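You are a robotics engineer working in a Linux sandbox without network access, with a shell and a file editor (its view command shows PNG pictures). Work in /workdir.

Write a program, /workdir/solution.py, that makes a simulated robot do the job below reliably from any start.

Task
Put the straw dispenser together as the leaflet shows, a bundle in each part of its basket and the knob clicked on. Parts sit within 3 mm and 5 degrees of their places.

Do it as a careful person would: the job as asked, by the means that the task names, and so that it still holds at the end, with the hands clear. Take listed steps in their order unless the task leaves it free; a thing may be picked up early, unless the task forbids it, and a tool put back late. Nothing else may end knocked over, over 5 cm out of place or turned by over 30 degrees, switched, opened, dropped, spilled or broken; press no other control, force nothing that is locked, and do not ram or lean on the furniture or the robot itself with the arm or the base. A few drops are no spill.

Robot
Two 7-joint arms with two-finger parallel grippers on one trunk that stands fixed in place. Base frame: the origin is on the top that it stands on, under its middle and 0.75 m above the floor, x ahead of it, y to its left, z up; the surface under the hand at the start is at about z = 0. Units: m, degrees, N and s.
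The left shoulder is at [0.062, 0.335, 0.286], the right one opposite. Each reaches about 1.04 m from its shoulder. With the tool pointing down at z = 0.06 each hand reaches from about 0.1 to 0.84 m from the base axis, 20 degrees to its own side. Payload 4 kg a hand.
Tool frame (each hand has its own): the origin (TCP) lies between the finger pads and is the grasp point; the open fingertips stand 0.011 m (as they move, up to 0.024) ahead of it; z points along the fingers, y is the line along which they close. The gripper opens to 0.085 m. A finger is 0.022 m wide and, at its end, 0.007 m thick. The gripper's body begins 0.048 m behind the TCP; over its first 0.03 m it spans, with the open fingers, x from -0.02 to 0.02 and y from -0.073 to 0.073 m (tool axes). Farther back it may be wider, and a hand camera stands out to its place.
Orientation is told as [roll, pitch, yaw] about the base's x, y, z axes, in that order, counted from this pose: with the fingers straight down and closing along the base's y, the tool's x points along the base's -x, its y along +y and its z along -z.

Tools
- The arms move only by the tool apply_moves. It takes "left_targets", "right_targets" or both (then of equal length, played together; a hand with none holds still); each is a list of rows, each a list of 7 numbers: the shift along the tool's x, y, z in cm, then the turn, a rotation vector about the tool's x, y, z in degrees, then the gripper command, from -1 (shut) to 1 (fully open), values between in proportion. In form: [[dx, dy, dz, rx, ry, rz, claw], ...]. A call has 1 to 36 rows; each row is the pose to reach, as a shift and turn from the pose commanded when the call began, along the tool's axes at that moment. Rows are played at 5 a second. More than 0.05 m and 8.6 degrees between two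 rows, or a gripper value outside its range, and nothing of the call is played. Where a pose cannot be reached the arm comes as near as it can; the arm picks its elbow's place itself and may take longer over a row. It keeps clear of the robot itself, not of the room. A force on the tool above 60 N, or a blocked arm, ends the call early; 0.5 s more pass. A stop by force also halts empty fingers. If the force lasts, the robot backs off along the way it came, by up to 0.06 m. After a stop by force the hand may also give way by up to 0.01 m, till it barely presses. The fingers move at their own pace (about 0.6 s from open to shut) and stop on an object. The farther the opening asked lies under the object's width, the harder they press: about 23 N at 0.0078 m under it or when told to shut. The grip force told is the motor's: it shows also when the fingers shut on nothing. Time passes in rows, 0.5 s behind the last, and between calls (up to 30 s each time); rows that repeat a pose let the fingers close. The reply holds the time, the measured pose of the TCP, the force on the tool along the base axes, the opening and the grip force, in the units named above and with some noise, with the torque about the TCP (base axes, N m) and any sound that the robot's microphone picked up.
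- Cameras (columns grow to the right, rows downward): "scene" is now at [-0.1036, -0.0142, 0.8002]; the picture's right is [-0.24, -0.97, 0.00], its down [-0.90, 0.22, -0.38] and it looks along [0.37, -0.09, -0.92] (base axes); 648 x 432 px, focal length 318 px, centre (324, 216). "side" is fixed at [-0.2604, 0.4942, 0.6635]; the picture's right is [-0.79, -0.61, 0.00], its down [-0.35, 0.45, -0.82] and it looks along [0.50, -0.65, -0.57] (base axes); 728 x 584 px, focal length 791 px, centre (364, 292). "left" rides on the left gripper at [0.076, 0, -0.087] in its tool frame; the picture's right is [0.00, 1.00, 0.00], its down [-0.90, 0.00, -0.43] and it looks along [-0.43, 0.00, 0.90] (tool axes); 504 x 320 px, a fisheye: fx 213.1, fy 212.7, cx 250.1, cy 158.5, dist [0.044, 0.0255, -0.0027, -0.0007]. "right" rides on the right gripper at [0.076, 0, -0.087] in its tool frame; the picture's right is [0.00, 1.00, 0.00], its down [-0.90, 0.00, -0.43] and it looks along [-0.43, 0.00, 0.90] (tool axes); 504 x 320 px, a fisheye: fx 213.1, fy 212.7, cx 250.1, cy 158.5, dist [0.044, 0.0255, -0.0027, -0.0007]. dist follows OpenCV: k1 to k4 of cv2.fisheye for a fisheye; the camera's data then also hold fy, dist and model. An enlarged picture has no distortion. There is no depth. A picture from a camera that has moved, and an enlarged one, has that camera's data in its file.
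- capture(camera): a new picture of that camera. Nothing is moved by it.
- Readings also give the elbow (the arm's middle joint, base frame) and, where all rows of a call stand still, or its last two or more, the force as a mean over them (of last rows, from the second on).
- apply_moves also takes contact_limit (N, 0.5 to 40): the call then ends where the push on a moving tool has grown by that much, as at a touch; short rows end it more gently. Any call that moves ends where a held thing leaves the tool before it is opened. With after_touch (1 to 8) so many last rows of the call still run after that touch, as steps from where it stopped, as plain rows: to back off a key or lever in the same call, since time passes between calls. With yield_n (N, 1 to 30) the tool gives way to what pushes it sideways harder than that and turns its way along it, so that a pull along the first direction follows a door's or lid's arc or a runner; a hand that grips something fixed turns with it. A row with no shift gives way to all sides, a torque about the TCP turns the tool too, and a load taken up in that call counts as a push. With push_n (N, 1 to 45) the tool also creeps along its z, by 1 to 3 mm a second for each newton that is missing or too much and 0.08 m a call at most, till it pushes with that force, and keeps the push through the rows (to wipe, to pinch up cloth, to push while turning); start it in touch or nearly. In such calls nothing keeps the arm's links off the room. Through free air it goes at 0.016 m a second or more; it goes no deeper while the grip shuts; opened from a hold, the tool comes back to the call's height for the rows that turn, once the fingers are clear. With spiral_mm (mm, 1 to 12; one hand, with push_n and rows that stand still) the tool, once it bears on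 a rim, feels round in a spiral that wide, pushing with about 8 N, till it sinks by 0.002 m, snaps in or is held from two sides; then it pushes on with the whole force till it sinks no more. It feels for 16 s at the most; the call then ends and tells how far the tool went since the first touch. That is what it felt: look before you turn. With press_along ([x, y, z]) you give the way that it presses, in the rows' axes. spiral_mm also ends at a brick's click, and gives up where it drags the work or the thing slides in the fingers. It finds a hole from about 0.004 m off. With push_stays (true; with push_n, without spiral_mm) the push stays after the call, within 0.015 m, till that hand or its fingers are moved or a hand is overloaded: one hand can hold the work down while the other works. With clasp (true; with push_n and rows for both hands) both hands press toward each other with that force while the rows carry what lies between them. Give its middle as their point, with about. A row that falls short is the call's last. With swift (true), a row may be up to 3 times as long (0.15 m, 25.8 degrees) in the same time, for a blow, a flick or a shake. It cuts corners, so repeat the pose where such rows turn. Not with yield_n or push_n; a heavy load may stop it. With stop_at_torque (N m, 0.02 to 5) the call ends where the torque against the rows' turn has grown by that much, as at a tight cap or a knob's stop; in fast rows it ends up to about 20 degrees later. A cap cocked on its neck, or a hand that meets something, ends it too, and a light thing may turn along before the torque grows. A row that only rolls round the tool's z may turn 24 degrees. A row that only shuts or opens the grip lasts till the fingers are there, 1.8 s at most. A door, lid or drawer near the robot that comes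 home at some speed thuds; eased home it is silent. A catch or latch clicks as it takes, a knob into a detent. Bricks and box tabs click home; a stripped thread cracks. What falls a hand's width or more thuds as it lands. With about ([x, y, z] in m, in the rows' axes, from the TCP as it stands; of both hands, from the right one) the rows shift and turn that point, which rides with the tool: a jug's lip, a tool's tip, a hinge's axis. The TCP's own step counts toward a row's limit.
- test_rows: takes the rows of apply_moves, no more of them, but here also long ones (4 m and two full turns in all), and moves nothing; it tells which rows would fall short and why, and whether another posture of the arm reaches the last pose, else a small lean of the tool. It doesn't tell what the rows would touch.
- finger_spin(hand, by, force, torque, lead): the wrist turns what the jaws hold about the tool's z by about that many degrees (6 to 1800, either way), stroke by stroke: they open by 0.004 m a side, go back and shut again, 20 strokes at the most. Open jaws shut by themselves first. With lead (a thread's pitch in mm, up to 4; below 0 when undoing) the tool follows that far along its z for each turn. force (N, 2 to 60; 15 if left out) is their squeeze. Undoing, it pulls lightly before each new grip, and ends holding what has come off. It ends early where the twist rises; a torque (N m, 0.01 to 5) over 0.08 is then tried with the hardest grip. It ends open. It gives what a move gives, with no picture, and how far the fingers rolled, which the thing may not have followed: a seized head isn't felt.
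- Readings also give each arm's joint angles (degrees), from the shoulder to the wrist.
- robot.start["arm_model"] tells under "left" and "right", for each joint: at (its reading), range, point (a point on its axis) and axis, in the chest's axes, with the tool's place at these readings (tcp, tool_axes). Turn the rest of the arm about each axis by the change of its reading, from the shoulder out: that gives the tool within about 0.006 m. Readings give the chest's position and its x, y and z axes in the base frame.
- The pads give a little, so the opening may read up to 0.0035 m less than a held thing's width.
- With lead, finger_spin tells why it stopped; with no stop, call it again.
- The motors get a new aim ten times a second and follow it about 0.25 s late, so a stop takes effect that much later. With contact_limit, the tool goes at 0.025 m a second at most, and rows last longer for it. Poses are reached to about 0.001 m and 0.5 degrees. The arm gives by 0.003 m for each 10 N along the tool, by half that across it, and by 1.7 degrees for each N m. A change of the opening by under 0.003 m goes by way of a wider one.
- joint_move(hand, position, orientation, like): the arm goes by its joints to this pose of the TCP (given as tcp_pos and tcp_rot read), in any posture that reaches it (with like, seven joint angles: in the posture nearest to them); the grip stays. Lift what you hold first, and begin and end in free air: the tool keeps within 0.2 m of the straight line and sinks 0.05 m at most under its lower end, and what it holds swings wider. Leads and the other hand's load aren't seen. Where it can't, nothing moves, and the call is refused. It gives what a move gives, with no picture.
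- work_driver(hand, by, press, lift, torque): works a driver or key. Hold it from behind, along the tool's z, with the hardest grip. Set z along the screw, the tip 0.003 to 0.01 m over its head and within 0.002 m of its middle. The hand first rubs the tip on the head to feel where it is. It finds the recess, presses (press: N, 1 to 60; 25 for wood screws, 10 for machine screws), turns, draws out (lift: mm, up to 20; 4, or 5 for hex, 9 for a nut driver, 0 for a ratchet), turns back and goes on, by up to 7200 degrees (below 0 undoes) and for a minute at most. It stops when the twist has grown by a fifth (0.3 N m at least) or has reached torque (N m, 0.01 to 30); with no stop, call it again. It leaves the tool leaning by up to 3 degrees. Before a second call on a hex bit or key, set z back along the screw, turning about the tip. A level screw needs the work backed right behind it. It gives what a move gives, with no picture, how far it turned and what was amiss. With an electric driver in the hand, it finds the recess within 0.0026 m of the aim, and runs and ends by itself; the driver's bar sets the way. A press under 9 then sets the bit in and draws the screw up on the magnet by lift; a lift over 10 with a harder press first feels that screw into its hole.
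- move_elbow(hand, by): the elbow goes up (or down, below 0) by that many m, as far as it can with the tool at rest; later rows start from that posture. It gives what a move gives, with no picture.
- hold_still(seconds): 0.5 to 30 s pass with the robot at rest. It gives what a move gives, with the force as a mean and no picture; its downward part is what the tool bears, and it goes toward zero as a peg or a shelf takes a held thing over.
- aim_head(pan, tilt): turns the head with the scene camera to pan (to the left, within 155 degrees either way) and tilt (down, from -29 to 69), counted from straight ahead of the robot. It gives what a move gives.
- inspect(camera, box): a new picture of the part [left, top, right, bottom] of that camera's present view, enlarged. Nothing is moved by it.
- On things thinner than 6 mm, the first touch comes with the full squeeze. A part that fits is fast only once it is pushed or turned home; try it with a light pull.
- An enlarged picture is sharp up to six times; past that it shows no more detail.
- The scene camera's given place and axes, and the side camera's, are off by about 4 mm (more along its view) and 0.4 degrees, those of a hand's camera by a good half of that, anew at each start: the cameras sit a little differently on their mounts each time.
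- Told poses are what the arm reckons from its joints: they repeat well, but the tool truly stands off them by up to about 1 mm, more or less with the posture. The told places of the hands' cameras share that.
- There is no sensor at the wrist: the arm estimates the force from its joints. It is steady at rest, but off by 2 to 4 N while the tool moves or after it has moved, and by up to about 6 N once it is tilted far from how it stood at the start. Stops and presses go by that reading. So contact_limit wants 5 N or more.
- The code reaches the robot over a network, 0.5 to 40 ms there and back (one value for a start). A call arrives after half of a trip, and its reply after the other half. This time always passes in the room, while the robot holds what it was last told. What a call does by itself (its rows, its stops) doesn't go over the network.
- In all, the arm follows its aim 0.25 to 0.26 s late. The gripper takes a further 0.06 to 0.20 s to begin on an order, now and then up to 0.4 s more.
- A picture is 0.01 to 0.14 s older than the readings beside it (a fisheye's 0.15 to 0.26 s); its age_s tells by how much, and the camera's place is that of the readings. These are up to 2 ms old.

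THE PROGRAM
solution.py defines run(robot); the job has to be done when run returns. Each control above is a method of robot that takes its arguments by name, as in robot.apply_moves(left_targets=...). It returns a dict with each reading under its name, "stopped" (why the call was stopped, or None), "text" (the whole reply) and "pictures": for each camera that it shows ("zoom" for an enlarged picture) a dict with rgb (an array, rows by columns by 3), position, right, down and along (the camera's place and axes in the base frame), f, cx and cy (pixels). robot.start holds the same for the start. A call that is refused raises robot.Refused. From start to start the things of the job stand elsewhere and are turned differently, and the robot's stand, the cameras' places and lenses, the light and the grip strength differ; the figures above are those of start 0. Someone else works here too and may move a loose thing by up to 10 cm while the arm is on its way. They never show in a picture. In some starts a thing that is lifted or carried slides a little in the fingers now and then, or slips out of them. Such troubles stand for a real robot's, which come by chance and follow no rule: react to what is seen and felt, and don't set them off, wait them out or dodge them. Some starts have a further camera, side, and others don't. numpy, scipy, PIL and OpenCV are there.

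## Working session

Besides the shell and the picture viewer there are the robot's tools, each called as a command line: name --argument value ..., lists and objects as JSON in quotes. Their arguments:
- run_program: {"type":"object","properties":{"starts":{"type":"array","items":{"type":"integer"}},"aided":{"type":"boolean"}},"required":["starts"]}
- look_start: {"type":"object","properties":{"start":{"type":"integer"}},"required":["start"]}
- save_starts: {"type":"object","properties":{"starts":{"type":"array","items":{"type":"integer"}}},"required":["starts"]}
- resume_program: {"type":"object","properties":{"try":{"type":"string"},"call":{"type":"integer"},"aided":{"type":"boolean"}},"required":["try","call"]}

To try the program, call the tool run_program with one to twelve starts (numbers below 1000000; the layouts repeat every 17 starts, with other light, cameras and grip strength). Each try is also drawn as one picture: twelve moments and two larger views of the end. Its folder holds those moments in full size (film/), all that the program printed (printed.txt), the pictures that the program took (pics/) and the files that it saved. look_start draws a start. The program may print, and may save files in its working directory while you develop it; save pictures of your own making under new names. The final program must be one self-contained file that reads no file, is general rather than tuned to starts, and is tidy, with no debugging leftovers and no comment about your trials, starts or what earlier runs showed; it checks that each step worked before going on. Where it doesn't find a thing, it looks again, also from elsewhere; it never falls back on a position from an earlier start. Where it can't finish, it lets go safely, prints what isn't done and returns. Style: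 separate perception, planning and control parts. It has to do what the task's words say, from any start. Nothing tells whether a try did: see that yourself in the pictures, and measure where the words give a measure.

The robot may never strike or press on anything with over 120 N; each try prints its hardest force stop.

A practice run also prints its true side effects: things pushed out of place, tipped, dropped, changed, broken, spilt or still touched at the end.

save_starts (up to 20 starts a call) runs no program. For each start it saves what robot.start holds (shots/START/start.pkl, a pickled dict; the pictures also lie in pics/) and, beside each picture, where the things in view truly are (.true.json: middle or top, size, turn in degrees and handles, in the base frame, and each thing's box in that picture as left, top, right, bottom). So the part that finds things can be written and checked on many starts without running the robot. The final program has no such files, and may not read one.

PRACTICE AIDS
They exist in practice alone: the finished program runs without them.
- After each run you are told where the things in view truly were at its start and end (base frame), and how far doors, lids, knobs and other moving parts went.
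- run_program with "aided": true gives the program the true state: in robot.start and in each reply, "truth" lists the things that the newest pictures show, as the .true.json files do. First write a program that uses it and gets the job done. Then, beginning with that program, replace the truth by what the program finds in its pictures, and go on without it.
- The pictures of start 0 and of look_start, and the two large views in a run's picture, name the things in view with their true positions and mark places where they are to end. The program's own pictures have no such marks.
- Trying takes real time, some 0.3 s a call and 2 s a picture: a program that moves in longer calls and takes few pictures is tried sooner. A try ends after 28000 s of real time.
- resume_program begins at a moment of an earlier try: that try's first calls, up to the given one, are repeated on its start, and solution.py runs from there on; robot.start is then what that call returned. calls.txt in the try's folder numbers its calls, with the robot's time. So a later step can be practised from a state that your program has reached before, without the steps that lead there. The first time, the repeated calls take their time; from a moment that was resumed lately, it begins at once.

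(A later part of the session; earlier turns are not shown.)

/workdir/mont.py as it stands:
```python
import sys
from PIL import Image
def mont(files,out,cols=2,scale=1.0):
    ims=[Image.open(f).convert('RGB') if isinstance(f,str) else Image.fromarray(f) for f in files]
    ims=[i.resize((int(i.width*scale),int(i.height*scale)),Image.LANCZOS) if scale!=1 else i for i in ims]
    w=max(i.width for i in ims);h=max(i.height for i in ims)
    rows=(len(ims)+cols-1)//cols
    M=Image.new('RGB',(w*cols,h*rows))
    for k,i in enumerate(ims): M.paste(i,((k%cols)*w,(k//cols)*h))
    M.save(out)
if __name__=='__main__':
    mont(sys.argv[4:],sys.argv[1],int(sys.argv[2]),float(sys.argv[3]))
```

```bash
cd /workdir && cat src/60_job.py
```

```text
# =====================================================================================================
# THE JOB
# =====================================================================================================

ATTEMPTS = 10
STATIONS = ({'left': (0.27, 0.17), 'right': (0.27, -0.08)}, {'left': (0.2, -0.12), 'right': (0.2, 0.14)},
            {'left': (0.36, 0.3), 'right': (0.36, -0.28)})
ABOVE = [np.zeros(3)]
ASIDE = [0.4 * heading(azimuth) for azimuth in range(0, 360, 45)]
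AIMS = [np.zeros(3), *(0.8 * MM * heading(azimuth) for azimuth in (0, 180, 90, 270)),
        *(1.6 * MM * heading(azimuth) for azimuth in (45, 225, 135, 315))]
CLICK_FORCE = 16
RECOGNISED = 0.3    # the least likeness at which a close view is believed
CERTAIN = 0.46      # the likeness at which it is believed even where the thing is not expected


class Job:
    def __init__(self, robot):
        self.robot = robot
        self.parts = parts_in_order()
        self.room = Room(self.parts)
        self.planner = Planner(self.room)
        self.cameras = Cameras(robot)
        self.arms = {hand: Arm(robot, hand) for hand in HANDS}
        self.first_sight = None     # the head's view of the counter before anything was touched
        self.surveyed = False   # whether the last survey can still be trusted
        self.fruitless = 0      # surveys in a row that did not lead to the part
        self.letdowns = []      # (shape, point, faith left) where a survey showed a part that then was not to be had
        self.empty = []         # the middles of the basket's empty compartments
        self.sighted_by = None  # the hand whose camera last found the dispenser's axis

    def run(self):
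        """Takes the leaflet's steps in their order, each afresh after a mishap."""
        while self.to_do() and self.to_do()[0].attempts < ATTEMPTS:
            part = self.to_do()[0]
            part.attempts += 1
            try:
                self.complete(part)
            except TROUBLES as trouble:
                print(f'{part.name}: {trouble}.')
                self.surveyed = False
                self.withdraw_arms()
        self.withdraw_arms()
        undone = ', '.join(part.name for part in self.to_do())
        print(f'Not done: {undone}.' if undone else 'The dispenser is together.')

    def to_do(self):
        return [part for part in self.parts if not part.seated]

    def complete(self, part):
        if not self.surveyed or part.place is None:
            self.survey()
        if self.room.lost_by_dispenser(part) and self.fell_home(part):
            self.surveyed = False
            return
        self.fetch(part)
        self.insert(self.arm_out())
        if not self.check(self.arm_out(), part, 0.8 * RECOGNISED):
            raise Mishap('it does not sit in its place')

    def fell_home(self, part):
        """Whether a part that left the fingers by the dispenser sits in its place after all."""
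        arm = self.hand_for(self.room.foot.base + JAR_TOP * UP)
        if self.check(arm, part, CERTAIN) and part.shape is KNOB:
            part.seated = False
            self.press(arm, part)
            self.check(arm, part, RECOGNISED)
        return part.seated

    # ---- Getting about

    def arm_out(self):
        return next((arm for arm in self.arms.values() if not arm.parked), None)

    def bring_out(self, hand):
        for arm in self.arms.values():
            if arm.hand != hand:
                self.park(arm)
        return self.arms[hand]

    def park(self, arm):
        """Takes an arm aside, clear of the other one and of the pictures."""
        if not arm.parked and not arm.park():
            self.travel(arm, arm.parking_pose())
            arm.park()
            arm.parked = True

    def route(self, arm, goal):
        return self.planner.route(arm.hand, arm.pose, arm.twist, goal, arm.skin(), arm.part)

    def travel(self, arm, goal):
        route = self.route(arm, goal)
        if route is None:
            raise Mishap(f'there is no free way for the {arm.hand} hand')
        arm.cruise(route)

    def approach(self, arm, ways, before, what):
        """Takes the best of the (cost, pose) that the arm can get to, and goes to the pose before it."""
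        for _, pose in islice(ways, 16):
            route = self.route(arm, before(pose))
            if route is not None and arm.can_follow(route, [pose]):
                arm.cruise(route)
                return pose
        raise NoWay(f'the {arm.hand} hand finds no way to {what}')

    def withdraw_arms(self):
        for arm in self.arms.values():
            self.withdraw(arm)

    def withdraw(self, arm):
        """Puts down what the hand holds and parks it. What fails on the way is passed over."""
        def lower_and_let_go():
            if arm.part is not None:
                arm.feel(shifted(arm.pose, -arm.pose.point[2] * UP), 6, 4 * MM)
                self.let_go(arm)

        def rise():
            if not arm.parked and arm.pose.point[2] < CRUISE:
                arm.open(max(arm.opening, min(arm.width + 0.015, 0.085)))
                arm.move(backed_off(arm.pose))

        for step in (lambda: arm.part is None or self.set_down(arm), lower_and_let_go, rise, lambda: self.park(arm)):
            try:
                step()
            except TROUBLES as trouble:
                print(f'While withdrawing: {trouble}.')

    # ---- Looking

    def survey(self):
        """Looks the whole counter over with the head and both hands, and finds all that is not yet in place."""
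        for arm in self.arms.values():
            self.park(arm)
        is_first = self.first_sight is None
        if is_first:
            self.robot.aim_head(pan=0, tilt=66)
        self.robot.hold_still(seconds=0.5)
        views = [self.cameras.overview()]
        for hand, arm in self.arms.items():
            twists = np.array([100, 0, -100, -100, 80]) * (1 if arm.twist > 0 else -1)
            for twist, height in zip(twists, (0.33, 0.33, 0.33, 0.21, 0.21)[:5 if is_first else 3]):
                station = np.array([*STATIONS[self.fruitless % len(STATIONS)][hand], height])
                self.travel(self.bring_out(hand), arm.reach.pose(station, -UP, twist))
                views.append(self.cameras.wide(hand))
        if is_first:
            self.cameras.mounts.update(calibrate(views))
            self.first_sight = views[0]
        self.take_stock(views)
        self.surveyed = True

    def take_stock(self, views):
        def faith(shape, points):
            return np.prod([np.where(np.linalg.norm(points - point, axis=-1) < 0.015, left, 1)
                            for other, point, left in self.letdowns if other is shape], axis=0)

        def trust(shape, left_at, points):
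            """A part that has left the fingers is likeliest right there, or where the counter looks new."""
            free = ~self.room.taken(points, with_block=shape is not BUNDLE) * faith(shape, points)
            if left_at is None or shape is BUNDLE:
                return free
            right_there = np.linalg.norm((points - left_at)[..., :2], axis=-1) < 0.04
            return free * (0.6 + 0.4 * np.maximum(right_there, at_points(changed, points)))

        changed = changed_cells(self.first_sight, views[0])
        begun = self.room.foot if self.parts[0].seated else None
        self.room.furnish(find_board(views), find_leaflet(views))
        self.room.foot = self.sighted_by = None
        for part in self.parts:
            part.place = None
        feet = search(FOOT, (), views, partial(trust, FOOT, None) if begun is None else partial(nearness, begun.base))
        if not feet and begun is None:
            self.fruitless += 1
            raise Mishap('the foot is not to be seen')
        self.move_dispenser(FOOT.middle(feet[0][0] if feet else begun))
        for shape, group in groupby(self.to_do(), lambda part: part.shape):
            loose = list(group)
            first, foot = loose[0], self.room.foot.base
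            found = search(shape, first.tilts, views, partial(trust, shape, first.left_at), len(loose))
            if shape is not BUNDLE and self.room.lost_by_dispenser(first):
                place, score = find_stuck(shape, views, foot + first.seat * UP, foot + first.mouth * UP)
                found.append((place, score * faith(shape, shape.middle(place))))
            for part, (place, _) in zip(loose, sorted(found, key=lambda entry: -entry[1])):
                part.place = place
        self.room.set_clutter(clutter_heights(views, partial(self.room.taken, margin=0.012)))

    def move_dispenser(self, point):
        """Notes where the dispenser's axis stands, with the parts that are in it."""
        self.room.foot = upright([point[0], point[1], self.room.ground(point)])
        for part in self.parts:
            if part.seated:
                part.place = None if part.shape is BUNDLE else upright(self.room.foot.base + part.seat * UP)

    def look(self, arm, shape, place, slopes, margin=0.012):
        """A close view of a place, from above or aside."""
        ways = self.planner.viewpoint(arm.hand, arm.pose, shape.middle(place), slopes, arm.skin(), arm.part)
        self.approach(arm, ways, lambda pose: pose, 'look at it')
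        return self.cameras.close_up(arm, shape, place, margin)

    def hand_for(self, point):
        """The arm that best reaches down on a point and, less so, on the dispenser."""
        def cost(arm):
            strains = [arm.reach.strain(arm.reach.pose(np.array([p[0], p[1], z]), -UP, 0))
                       for p, z in ((point, point[2]), (point, 0.25), (foot, 0.15), (foot, 0.3))]
            return np.minimum(strains, [2, 4, 0.5, 0.5]).sum() + 0.1 * arm.parked

        foot = self.room.foot.base
        return self.bring_out(min(self.arms.values(), key=cost).hand)

    def examine(self, part):
        """Finds a loose part's exact place from close by. While nothing better turns up, less will convince."""
        shape, middle = part.shape, part.shape.middle(part.place)
        convincing = max(part.convincing - 0.025 * self.fruitless, RECOGNISED)
        self.letdowns.append((shape, middle, 0.6))
        self.fruitless += 1
        arm = self.hand_for(middle)
        views = [self.look(arm, shape, part.place, slopes) for slopes in (ABOVE, ASIDE)]
        place, score = pin_down(shape, part.tilts, views, part.place)
        if score > convincing and 40 < angle_between(place.axis, UP) < 140 and shape in (JAR, KNOB):
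            for end in (unit(place.axis * [1, 1, 0]), -unit(place.axis * [1, 1, 0])):     # to see which is the open one
                with suppress(NoWay):
                    views.append(self.look(arm, shape, place, [0.55 * end, 0.4 * end]))
            place, score = pin_down(shape, part.tilts, views, place)
        score *= self.room.admits(shape, place)
        self.letdowns[-1] = (shape, middle, np.interp(score - convincing, [-0.15, 0, 0.1], [0.4, 0.9, 1]))
        if score < convincing:
            raise Mishap('it is not where it was seen')
        part.place = place
        if not self.room.on_dispenser(part):
            sunk = shape.resting(place.axis, self.room.ground(place.base)) - shape.middle(place)[2]
            part.place = Place(place.base + np.clip(sunk, -3 * MM, 3 * MM) * UP, place.axis)
            part.left_at = None if part.left_at is None else shape.middle(place)

    def landmark(self):
        """The topmost round edge of the dispenser as it now stands, as (shape, place)."""
        seated, foot = [part.shape for part in self.parts if part.seated], self.room.foot
        if LID in seated:
            return LID, upright(foot.base + LID_SEAT * UP)
        return (JAR_RIM, upright(foot.base + (JAR_TOP - JAR_RIM.height) * UP)) if seated else (FOOT, foot)

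    def sight_dispenser(self, arm):
        """Finds the dispenser's axis from straight above, and returns the view."""
        for least in (CERTAIN, 0.4, 0.35):
            shape, guess = self.landmark()
            view = self.look(arm, shape, guess, ABOVE)
            place, _ = fit(shape, [view], guess, 3 * MM * np.eye(3)[:2], blur=3 * MM, finest=MM, rounds=8)
            place, score = fit(shape, [view], place, 0.6 * MM * np.eye(3), blur=0.8 * MM, finest=shape.detail)
            if score > least and apart(place.base, guess.base) < 0.006:
                self.move_dispenser(place.base)
                self.cameras.lower(view, np.clip(place.base[2] - guess.base[2], -2.5 * MM, 2.5 * MM))
                self.sighted_by = arm.hand
                return view
            self.seek_dispenser(arm)
        self.doubt(LID if shape is LID else JAR)
        raise Mishap('the dispenser is not to be seen from close by')

    def doubt(self, shape):
        """Takes the part of this shape, and all that follow it, as not in place, unless a load may have hidden it."""
        for part in dropwhile(lambda part: part.shape is not shape, self.parts):
            if part.seated and self.arm_out().part is None:
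                part.seated, part.left_at = False, self.room.foot.base

    def seek_dispenser(self, arm):
        """Looks round for a dispenser that has been moved."""
        views = [self.cameras.wide(arm.hand)]
        self.look(arm, FOOT, self.room.foot, ASIDE)
        views += [self.cameras.wide(arm.hand), self.cameras.overview()]
        feet = search(FOOT, (), views, partial(nearness, self.room.foot.base))
        if not feet:
            raise Mishap('the dispenser is not where it was')
        self.move_dispenser(FOOT.middle(feet[0][0]))

    def take_aim(self, arm, part):
        view = self.sight_dispenser(arm)
        if part.shape is BUNDLE:
            self.read_basket(view)

    def dispenser_is_there(self, arm):
        shape, guess = self.landmark()
        view = self.cameras.close_up(arm, shape, guess)
        place, score = fit(shape, [view], guess, MM * view.across(guess.base), blur=1.5 * MM, rounds=8)
        return score > 0.15 and np.linalg.norm(place.base - guess.base) < 7 * MM

    def read_basket(self, view):
        """Notes the empty compartments from a view from above. Returns the places of bundles that stand too high."""
        foot, red = self.room.foot.base, np.float32(view.red())
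        dividers, score = divider_azimuth(view, foot + BASKET_RIM * UP)
        if score < 0.4:
            self.doubt(BASKET)
            raise Mishap('the basket is not to be seen in the jar')
        self.empty, raised = [], []
        for azimuth in dividers + np.array([60, 180, 300]):
            middle = foot + BUNDLE_RING * heading(azimuth)
            wedge = [[foot + STRAW_TOP * UP + radius * MM * heading(azimuth + aside) for radius in range(9, 21)]
                     for aside in range(-35, 36, 5)]
            top, score = find_straw_ends(view, middle + STRAW_TOP * UP)
            if view.sample(red, np.array(wedge)).mean() < 0.25:
                self.empty.append(middle)
            elif score > 0.4 and top[2] > foot[2] + STRAW_TOP + 0.015:
                self.empty.append(middle)
                raised.append(upright(top - BUNDLE.height * UP))
        return raised

    def see_held(self, arm):
        shape, guess = arm.part.shape, in_room(arm.pose, arm.held)
        place, score = find_held(shape, self.cameras.close_up(arm, shape, guess, 0.02), guess, arm.pose)
        if score > RECOGNISED:
            arm.held = in_tool(arm.pose, place)

    # ---- Handling

    def seats(self, part):
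        return [point + part.seat * UP for point in (self.empty if part.shape is BUNDLE else [self.room.foot.base])]

    def fetch(self, part):
        """Gets a part into a hand that can put it in. If need be, it is first drawn out of a corner or stood up."""
        for _ in range(8):
            if part.place is None:
                self.fruitless += 1
                raise Mishap('it is not to be seen')
            self.examine(part)
            plan = self.choose(part)
            is_low = part.shape.skin(part.place)[:, 2].max() < 0.075
            if is_low and (plan is None or part.cornered) and self.drag(part):
                continue
            if plan is None:
                raise Mishap('no hand can take it where it is')
            part.tried.append(plan)
            arm, part.place = self.bring_out(plan.hand), plan.place
            if plan.direct and self.sighted_by != plan.hand and not self.room.on_dispenser(part):
                self.take_aim(arm, part)
            self.pick(arm, part, plan.grasp)
            if plan.direct:
                return
            self.set_down(arm, haste=sum(not plan.direct for plan in part.tried))
        raise Mishap('it could not be taken up the right way')

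    def choose(self, part):
        """The best plan that the arm can follow both to the part and on from there."""
        for plan in islice(self.planner.plans(part, self.seats(part), self.arm_out().hand), 40):
            arm, before = self.bring_out(plan.hand), backed_off(plan.grasp)
            arm.opening = part.opening
            held = in_tool(plan.grasp, plan.place)
            over = self.planner.hover_pose(part, held, plan.delivery) if plan.direct else over_ground(plan.delivery)
            there = self.route(arm, before)
            onward = self.planner.route(arm.hand, before, arm.reach.twist(before), over, laden_skin(part, held), part)
            if there and onward and arm.can_follow(there, [plan.grasp], [before], onward, [plan.delivery]):
                return plan
        return None

    def drag(self, part):
        """Draws a part a little way toward open ground. Returns whether a hand could get at it."""
        part.cornered = False
        cost, hand = min((next(self.planner.strokes(hand, part), (np.inf,))[0], hand) for hand in HANDS)
        if np.isinf(cost):
            return False
        arm = self.bring_out(hand)
        arm.open(0.0)
        stroke = self.approach(arm, self.planner.strokes(hand, part), at_cruising_height, 'draw it out')
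        if not arm.feel(backed_off(stroke, 0.008), 9, 4 * MM):
            arm.feel(backed_off(stroke, -5 * MM), 5, MM)
        if abs(arm.pose.point[2] - stroke.point[2]) > 4 * MM:
            raise Mishap('the fingers did not come down on it')
        arm.feel(shifted(arm.pose, stroke.shift), 20)
        arm.move(backed_off(arm.pose), 0.012)
        part.place = Place(part.place.base + 0.6 * stroke.shift, part.place.axis)
        self.letdowns, self.fruitless = [], 0
        return True

    def pick(self, arm, part, grasp):
        shape = part.shape
        before = backed_off(grasp)
        arm.opening = part.opening
        self.travel(arm, at_cruising_height(before))
        self.reach_for(arm, part, before)
        view = self.cameras.close_up(arm, shape, part.place)
        place, score = fit(shape, [view], part.place, 1.5 * MM * grasp.axes.T[:2], blur=2 * MM, finest=shape.detail)
        shift = place.base - part.place.base
        if score < 0.8 * RECOGNISED or np.linalg.norm(shift) > (0.007 if score > CERTAIN else 0.004):
            raise Mishap('it has been moved')
        part.place, grasp = place, shifted(grasp, shift * [1, 1, 0])
        arm.move(backed_off(grasp, 0.9 * APPROACH))
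        self.reach_for(arm, part, grasp)
        arm.grip(part)
        self.letdowns, self.fruitless = [], 0
        arm.move(backed_off(arm.pose), 0.012)

    @staticmethod
    def reach_for(arm, part, pose):
        part.cornered = arm.feel(pose, 9, 4 * MM)
        if part.cornered:
            raise Mishap('the hand met something on its way')
        arm.move_exactly(pose)

    @staticmethod
    def let_go(arm):
        part = arm.part
        part.place, part.left_at = in_room(arm.pose, arm.held), arm.pose.point
        arm.open(part.opening)
        arm.move(backed_off(arm.pose), 0.012)

    def set_down(self, arm, haste=1):
        part = arm.part
        spots = self.planner.rests(part, self.seats(part))
        ways = self.planner.set_downs(arm.hand, part, arm.held, spots, arm.pose, haste)
        pose = self.approach(arm, ways, over_ground, 'put it down')
        planned = in_room(pose, arm.held)
        self.see_held(arm)
        axes = swing(pose.axes @ arm.held.axis, planned.axis) @ pose.axes
        pose = Pose(part.shape.middle(planned) - axes @ part.shape.middle(arm.held), axes)
        arm.feel(shifted(pose, 0.012 * UP), 7, 4 * MM)
        arm.feel(shifted(pose, -2 * MM * UP), 5, 1.5 * MM)
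        self.let_go(arm)

    def insert(self, arm):
        """Puts the held part into the dispenser. Where it meets a rim, the aim is shifted a little."""
        part = arm.part
        seat, pose = self.bring_over(arm)
        for attempt, aim in enumerate(AIMS):
            self.see_held(arm)
            plumb = swing(pose.axes @ arm.held.axis, UP) @ pose.axes
            pose = self.planner.release_pose(part, arm.held, seat + aim, plumb)
            arm.move_exactly(self.planner.hover_pose(part, arm.held, pose, 5 * MM))
            if self.push_home(arm, part, pose):
                self.let_go(arm)
                return
            arm.move(self.planner.hover_pose(part, arm.held, pose), 0.01)
            if attempt == 4 or not self.dispenser_is_there(arm):
                self.take_aim(arm, part)
                seat, pose = self.bring_over(arm)
        raise Mishap('it does not go in')

    def bring_over(self, arm):
        """Carries the held part to just above the dispenser. Returns its seat and the tool's pose there."""
        part = arm.part
        if self.sighted_by != arm.hand:
            self.take_aim(arm, part)
        for attempt in range(3):
            self.see_held(arm)
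            ways = self.planner.insertions(arm.hand, part, arm.held, self.seats(part), arm.pose)
            pose = self.approach(arm, ways, partial(self.planner.hover_pose, part, arm.held), 'put it in')
            if self.dispenser_is_there(arm) or attempt == 2:
                return min(self.seats(part), key=partial(apart, in_room(pose, arm.held).base)), pose
            self.take_aim(arm, part)

    @staticmethod
    def push_home(arm, part, pose):
        """Lowers the part to its seat by touch. Returns whether it got there and, for the knob, clicked."""
        def short_by():
            return arm.pose.point[2] - pose.point[2]

        if part.shape is BUNDLE:
            return not arm.feel(pose, 6, 2.5 * MM) or short_by() < 3 * MM
        clicks, beyond = arm.clicks, shifted(pose, -8 * MM * UP)
        touched = arm.feel(beyond, 6)
        if part.shape is not KNOB:
            return touched and -6 * MM < short_by() < 3 * MM
        if touched and arm.clicks == clicks and short_by() < 6 * MM:
            arm.feel(beyond, CLICK_FORCE, MM)
        return arm.clicks > clicks

    def press(self, arm, part):
        """Presses with shut fingers on a knob that has come onto the rod by itself."""
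        arm.open(0.0)
        top = self.room.foot.base + (part.seat + part.shape.height) * UP
        pose = arm.reach.pose(top + tips_ahead(0.0) * UP, -UP, float(np.clip(arm.twist, -90, 90)))
        self.travel(arm, backed_off(pose, 0.03))
        arm.feel(backed_off(pose, -8 * MM), CLICK_FORCE, MM)
        arm.move(backed_off(pose, 0.03), 0.012)

    def check(self, arm, part, least):
        """Looks whether a part sits in its place, with at least this likeness."""
        shape, seat = part.shape, upright(self.room.foot.base + part.seat * UP)
        if shape is BUNDLE:
            raised = self.read_basket(self.sight_dispenser(arm))
            part.seated = 3 - len(self.empty) > sum(other.seated for other in self.parts if other.shape is BUNDLE)
            if raised:
                part.place, self.surveyed = raised[0], False
        else:
            views = [self.look(arm, shape, seat, slopes) for slopes in (ASIDE, ABOVE)]
            place, score = pin_down(shape, (), views, seat)
            in_place = np.linalg.norm(place.base - seat.base) < 4 * MM and angle_between(place.axis, UP) < 4
            part.seated = score > least and in_place
            if part.seated and shape is not KNOB:
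                self.take_aim(arm, self.parts[self.parts.index(part) + 1])
        self.move_dispenser(self.room.foot.base)
        return part.seated


def run(robot):
    Job(robot).run()
```

```bash
cd /workdir && cat dev/debug.py; cat dev/show.sh; cat dev/load.py
```

```text
# ---- development hooks (not part of the final file)
import pickle, time, traceback, functools
CAP = 3000; DROP = 1; DRAG = 0; LOG = open('log.txt', 'w'); DUMP = []; T0 = time.process_time(); W0 = time.time(); COST = {}; STATE = {'truth': {}, 'time': 0, 'calls': 0}
def log(*a):
    LOG.write('%4.0f %3d %3.0f %4.0f ' % (STATE['time'], STATE['calls'], time.process_time() - T0, time.time() - W0) + ' '.join(str(x) for x in a) + '\n'); LOG.flush()
_print = print
def print(*a):
    import sys
    _print(*a); log('PRINT', *a)
    if sys.exc_info()[0] not in (None, Mishap, NoWay): log(traceback.format_exc()); _print('UNEXPECTED', traceback.format_exc()[-400:])
mm = lambda v: '[' + ' '.join('%.1f' % (x * 1000) for x in v) + ']'
NAMES = {FOOT: 'foot', JAR: 'jar', BASKET: 'basket', BUNDLE: 'bundle', LID: 'lid', KNOB: 'knob', JAR_RIM: 'rim'}
def told(shape, place):
    n = NAMES.get(shape, '?'); m = shape.middle(place); s = '%s %s tilt %.1f' % (n, mm(m), angle_between(place.axis, UP))
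    T = [t for t in STATE['truth'] if t['name'].endswith('jar' if n == 'rim' else n)]
    if T:
        t = min(T, key=lambda t: np.linalg.norm(m - t['centre'])); s += ' (err %s tilt %s)' % (mm(m - t['centre']), t['tilt'])
    return s
class Spy:
    def __init__(self, robot): self.__dict__.update(r=robot, start=robot.start, Refused=robot.Refused)
    def __getattr__(self, name):
        f = getattr(self.r, name)
        def call(**k):
            STATE['calls'] += 1
            if STATE['time'] > CAP: raise RuntimeError('debug cap')
            w = time.time()
            if name == 'apply_moves' and STATE.pop('drop', None):
                key = [n for n in k if n.endswith('_targets')][0]; rows = k[key][:1 + int(RNG.uniform() * len(k[key]))]
                r = f(**{key: rows + [rows[-1][:6] + [min(2 * (STATE['w'] + 0.006) / 0.085 - 1, 1)]] * 3}); log('INJECTED drop at', mm(r[key[:-8] + '_tcp_pos']))
                k = {key: [[0, 0, 0, 0, 0, 0, -1]] * 4}
            try: r = f(**k)
            except self.Refused as e: log('REFUSED', name, str(e)[:200]); raise
            c = COST.setdefault(name, [0, 0]); c[0] += 1; c[1] += time.time() - w
            STATE['time'] = r.get('time', STATE['time'])
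            if r.get('truth'): STATE['truth'] = r['truth']
            ex = [l for l in r['text'].split('\n') if not l.startswith(('left_', 'right_', 'chest', 'head', 'time', 'left joints allow', 'right joints allow'))]
            if name == 'test_rows':
                if 'would fall short' in r['text']: log('   test', r['text'][:260].replace('\n', ' '))
            elif name in ('apply_moves', 'joint_move') and (ex or r['stopped'] or 'contact_limit' in k or name == 'joint_move'):
                h = k.get('hand') or ('left' if 'left_targets' in k else 'right')
                log('   ', name[:5], h[0], mm(r[h + '_tcp_pos']), 'F', r[h + '_contact_force'], 'w %.1f' % (r[h + '_gripper_width'] * 1000), 'q', [round(q) for q in r[h + '_joint angles']], ' '.join(ex).replace('the force on the tool changed by as much as was asked', 'touch')[:90])
            if name == 'apply_moves':
                h = 'left' if 'left_targets' in k else 'right'; R = Reach(h)
                ax = Rotation.from_euler('xyz', r[h + '_tcp_rot'], degrees=True).as_matrix() @ FINGERS_DOWN
                off = np.array(r[h + '_elbow']) - R.shoulder - R.links(np.array(r[h + '_tcp_pos']), ax[:, 2])[0]
                if off[2] < -0.07: log('ELBOW off', h, mm(off), r[h + '_elbow'])
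                if np.linalg.norm(r[h + '_contact_force']) > 9: log('FORCE', h, r[h + '_contact_force'], mm(r[h + '_tcp_pos']))
            if name == 'move_elbow': log('    elbow by %.2f' % k['by'], r[k['hand'] + '_elbow'], [round(q) for q in r[k['hand'] + '_joint angles']], ' '.join(ex)[:100])
            return r
        return call
def raw(v): return dict(camera=v.camera, jpg=cv2.imencode('.png', v.rgb)[1], focal=v.focal, centre=v.centre, origin=v.origin, axes=v.axes)
def hook(owner, name, after):
    f = owner[name] if isinstance(owner, dict) else getattr(owner, name)
    @functools.wraps(f)
    def g(*a, **k):
        r = f(*a, **k); after(r, *a, **k); return r
    if isinstance(owner, dict): owner[name] = g
    else: setattr(owner, name, g)
G = globals()
def keep(tag, shape, views, **k): DUMP.append(dict(tag=tag, shape=NAMES.get(shape), views=[raw(v) for v in views], truth=STATE['truth'], call=STATE['calls'], **{n: tuple(v) if isinstance(v, tuple) else v for n, v in k.items()}))
def _pin(r, shape, tilts, views, place): log('pin', told(shape, r[0]), '%.2f' % r[1], len(views)); keep('pin', shape, views, guess=place, place=r[0], score=r[1])
def _held(r, shape, view, guess, tool):
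    log('held', told(shape, r[0]), '%.2f' % r[1], 'moved', mm((r[0].base - guess.base) @ tool.axes), '%.1f' % angle_between(r[0].axis, guess.axis)); keep('held', shape, [view], guess=guess, tool=tool, place=r[0], score=r[1])
def _stock(r, job, views):
    keep('survey', None, views)
    for s, p in job.room.solids(): log('survey', told(s, p), '%.2f' % likeness(s, views, s.middle(p)[None], p.axis[None], 0.8 * MM)[0])
def _plan(r, job, part):
    if r is None: return log('plan', part.name, 'NONE')
    log('plan', part.name, r.hand, 'direct' if r.direct else 'staged', 'tilt %.0f twist %.0f slant %.0f' % (angle_between(r.grasp.axes[:, 2], -UP), job.planner.reach[r.hand].twist(r.grasp), angle_between(r.grasp.axes[:, 2], -r.place.axis)), 'cost %.2f' % job.planner.grasp_cost(part, r.grasp), 'to', mm(r.delivery.point))
_fit = fit; DEPTH = [0]
def fit(shape, views, place, *a, **k):
    import sys
    r = _fit(shape, views, place, *a, **k); who = sys._getframe(1).f_code.co_name
    if who in ('pick', 'sight_dispenser', 'check', 'dispenser_is_there') and k.get('finest') != MM:
        log(who, told(shape, r[0]), '%.2f' % r[1], 'moved', mm(r[0].base - place.base)); keep(who, shape, views, guess=place, place=r[0], score=r[1])
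    return r
hook(G, 'find_stuck', lambda r, s, *a: log('stuck', told(s, r[0]), '%.2f' % r[1])); hook(Job, 'drag', lambda r, job, part: log('DRAGGED', r, told(part.shape, part.place))); hook(G, 'pin_down', _pin); hook(G, 'find_held', _held); hook(Job, 'take_stock', _stock); hook(Job, 'choose', _plan)
hook(G, 'divider_azimuth', lambda r, *a: log('dividers %.0f %.2f' % r, [(t['yaw'] + 90) % 120 for t in STATE['truth'] if t['name'].endswith('basket')]))
hook(G, 'find_straw_ends', lambda r, v, g: r[1] > 0.33 and log('ends', mm(r[0] - g), '%.2f' % r[1]))
hook(Job, 'check', lambda r, job, arm, part, least: log('CHECK', part.name, r))
hook(Arm, 'grip', lambda r, arm, part: log('grip', part.name, '%.1f' % (arm.width * 1000)))
_cruise = Arm.cruise; DROPPED = set()
def cruise(arm, route):
    if DROP and arm.part is not None and arm.part.name not in DROPPED and arm.part.name[:6] + arm.part.name[7:] not in ('bundle1', 'bundle3')[int(RNG.integers(2)):]:
        DROPPED.add(arm.part.name); cut = int(RNG.uniform(0, 0.95) * len(route))
        if cut > 1: _cruise(arm, route[:cut])
        STATE['drop'] = True; STATE['w'] = arm.part.width; arm.follow(route[cut:cut + 2])
    return _cruise(arm, route)
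Arm.cruise = cruise
_examine = Job.examine; FORCED = set()
def examine(job, part):
    _examine(job, part)
    if DRAG and part.shape.skin(part.place)[:, 2].max() < 0.075 and part.name not in FORCED and (part.left_at is not None or RNG.uniform() < 0.3):
        FORCED.add(part.name); part.cornered = True
Job.examine = examine
def run(robot):
    G['RNG'] = np.random.default_rng(int(np.asarray(robot.start['pictures']['scene']['rgb']).sum()))
    try: Job(Spy(robot)).run()
    except Exception: log(traceback.format_exc()); _print(traceback.format_exc()[-700:])
    finally: pickle.dump(DUMP, open('dump.pkl', 'wb')); log('END', {k: (v[0], round(v[1])) for k, v in COST.items()})
#!/bin/sh
# brief view of logs: dev/show.sh runs/015*
for d in "$@"; do echo "== $d"; grep -E "PRINT|END|Traceback|Error|REFUSED|plan |ELBOW" $d/log.txt | cut -c1-150; done
import sys,glob,pickle,time,numpy as np
sys.path.insert(0,'/workdir')
from mont import mont
np.set_printoptions(precision=2,suppress=True,linewidth=170)
import types
S=types.ModuleType('S'); sys.modules['S']=S
exec(compile(''.join(open(f).read() for f in sorted(glob.glob('/workdir/src/*.py'))),'S','exec'),S.__dict__)
def survey(o):
    V=[v for v in o['views'] if v['tag']=='survey']
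    return [S.View('scene',S.stitch([v for v in V if v['cam']=='scene']))]+[S.View(v['cam'],v) for v in V if v['cam']!='scene']

import cv2
from scipy.spatial.transform import Rotation as Rot
SH=lambda:{'foot':S.FOOT,'jar':S.JAR,'basket':S.BASKET,'bundle':S.BUNDLE,'lid':S.LID,'knob':S.KNOB}
def draw(view,shape,place,col=(0,255,0),img=None,sc=1):
    img=cv2.resize(view.rgb,None,fx=sc,fy=sc,interpolation=cv2.INTER_CUBIC) if img is None else img
    P,_=shape.edges(view.origin,shape.middle(place)[None],place.axis[None])
    for u in view.pixels(P[0]): cv2.circle(img,tuple(np.int32(np.round(((u+0.5)*sc-0.5)*16))),14,col,-1,cv2.LINE_AA,4)
    return img
def crop(view,shape,place,size=400,pad=1.15,extra=(),gain=1.0):
    P,_=shape.edges(view.origin,shape.middle(place)[None],place.axis[None]); u=view.pixels(P[0])
    c=(u.min(0)+u.max(0))/2; h=np.ptp(u,axis=0).max()/2*pad; sc=size/2/h
    M=np.array([[sc,0,size/2-sc*c[0]],[0,sc,size/2-sc*c[1]]])
    img=cv2.warpAffine(np.uint8(np.clip(view.rgb*float(gain),0,255)),M,(size,size),flags=cv2.INTER_CUBIC)
    for sh,pl,col in [(shape,place,(0,255,0)),*extra]:
        P,_=sh.edges(view.origin,sh.middle(pl)[None],pl.axis[None])
        for q in view.pixels(P[0])@M[:,:2].T+M[:,2]: cv2.circle(img,tuple(np.int32(np.round(q*16))),12,col,-1,cv2.LINE_AA,4)
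    return img
def tile(ims,cols,out='/workdir/tmp/a.png'):
    ims=list(ims)
    while len(ims)%cols: ims.append(ims[0]*0)
    cv2.imwrite(out,np.vstack([np.hstack(ims[i:i+cols]) for i in range(0,len(ims),cols)])[...,::-1])

def unraw(r):
    v=S.View.__new__(S.View); v.camera=r['camera']; v.rgb=cv2.imdecode(r['jpg'],1); v.focal=r['focal']; v.centre=r['centre']
    v.origin=v.told_origin=r['origin']; v.axes=v.told_axes=r['axes']; v.edge_fields={}
    return v
def dump(run):
    D=pickle.load(open(glob.glob('/workdir/runs/%s*/dump.pkl'%run)[0],'rb'))
    for d in D: d['views']=[unraw(r) for r in d['views']]
    return D
def offline(run,k=0,start=0):
    """a Job whose room comes from survey k of a run (cached)"""
    import os
    job=S.Job(types.SimpleNamespace(start=pickle.load(open('/workdir/shots/%d/start.pkl'%start,'rb'))))
    f='/workdir/tmp/room_%s_%d.pkl'%(run,k)
    if not os.path.exists(f):
        V=[d for d in dump(run) if d['tag']=='survey'][k]['views']; job.first_sight=V[0]; job.take_stock(V)
        H=S.clutter_heights(V,S.partial(job.room.taken,margin=0.012))
        pickle.dump(dict(parts=[tuple(p.place) if p.place else None for p in job.parts],foot=tuple(job.room.foot),board=S.find_board(V),leaflet=S.find_leaflet(V),H=H),open(f,'wb'))
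    o=pickle.load(open(f,'rb')); job.room.furnish(o['board'],o['leaflet']); job.room.set_clutter(o['H']); job.room.foot=S.Place(*o['foot'])
    for p,q in zip(job.parts,o['parts']): p.place=S.Place(*q) if q else None
    job.H=o['H']; job.empty=[job.room.foot.base+0.013*S.heading(a) for a in (0,120,240)]
    return job
def plan_map(job,clouds=(),out='/workdir/tmp/a.png',sc=1000):
    """top view: x up, y left"""
    H=job.H; img=cv2.applyColorMap(np.uint8(np.clip(H/0.16,0,1)*255),cv2.COLORMAP_BONE); img=cv2.resize(img,None,fx=sc/100,fy=sc/100,interpolation=cv2.INTER_NEAREST)
    px=lambda p:(int((p[1]+0.485)*sc),int((p[0]+0.085)*sc))
    for s,p in job.room.solids():
        for q in s.skin(p,0.004): cv2.circle(img,px(q),1,(0,255,0),-1)
    for pts in clouds:
        for q in pts[np.argsort(-pts[:,2])]: cv2.circle(img,px(q),1,(0,int(np.clip(q[2]/0.16,0,1)*255),255),-1)
    cv2.imwrite(out,img[::-1,::-1])
```

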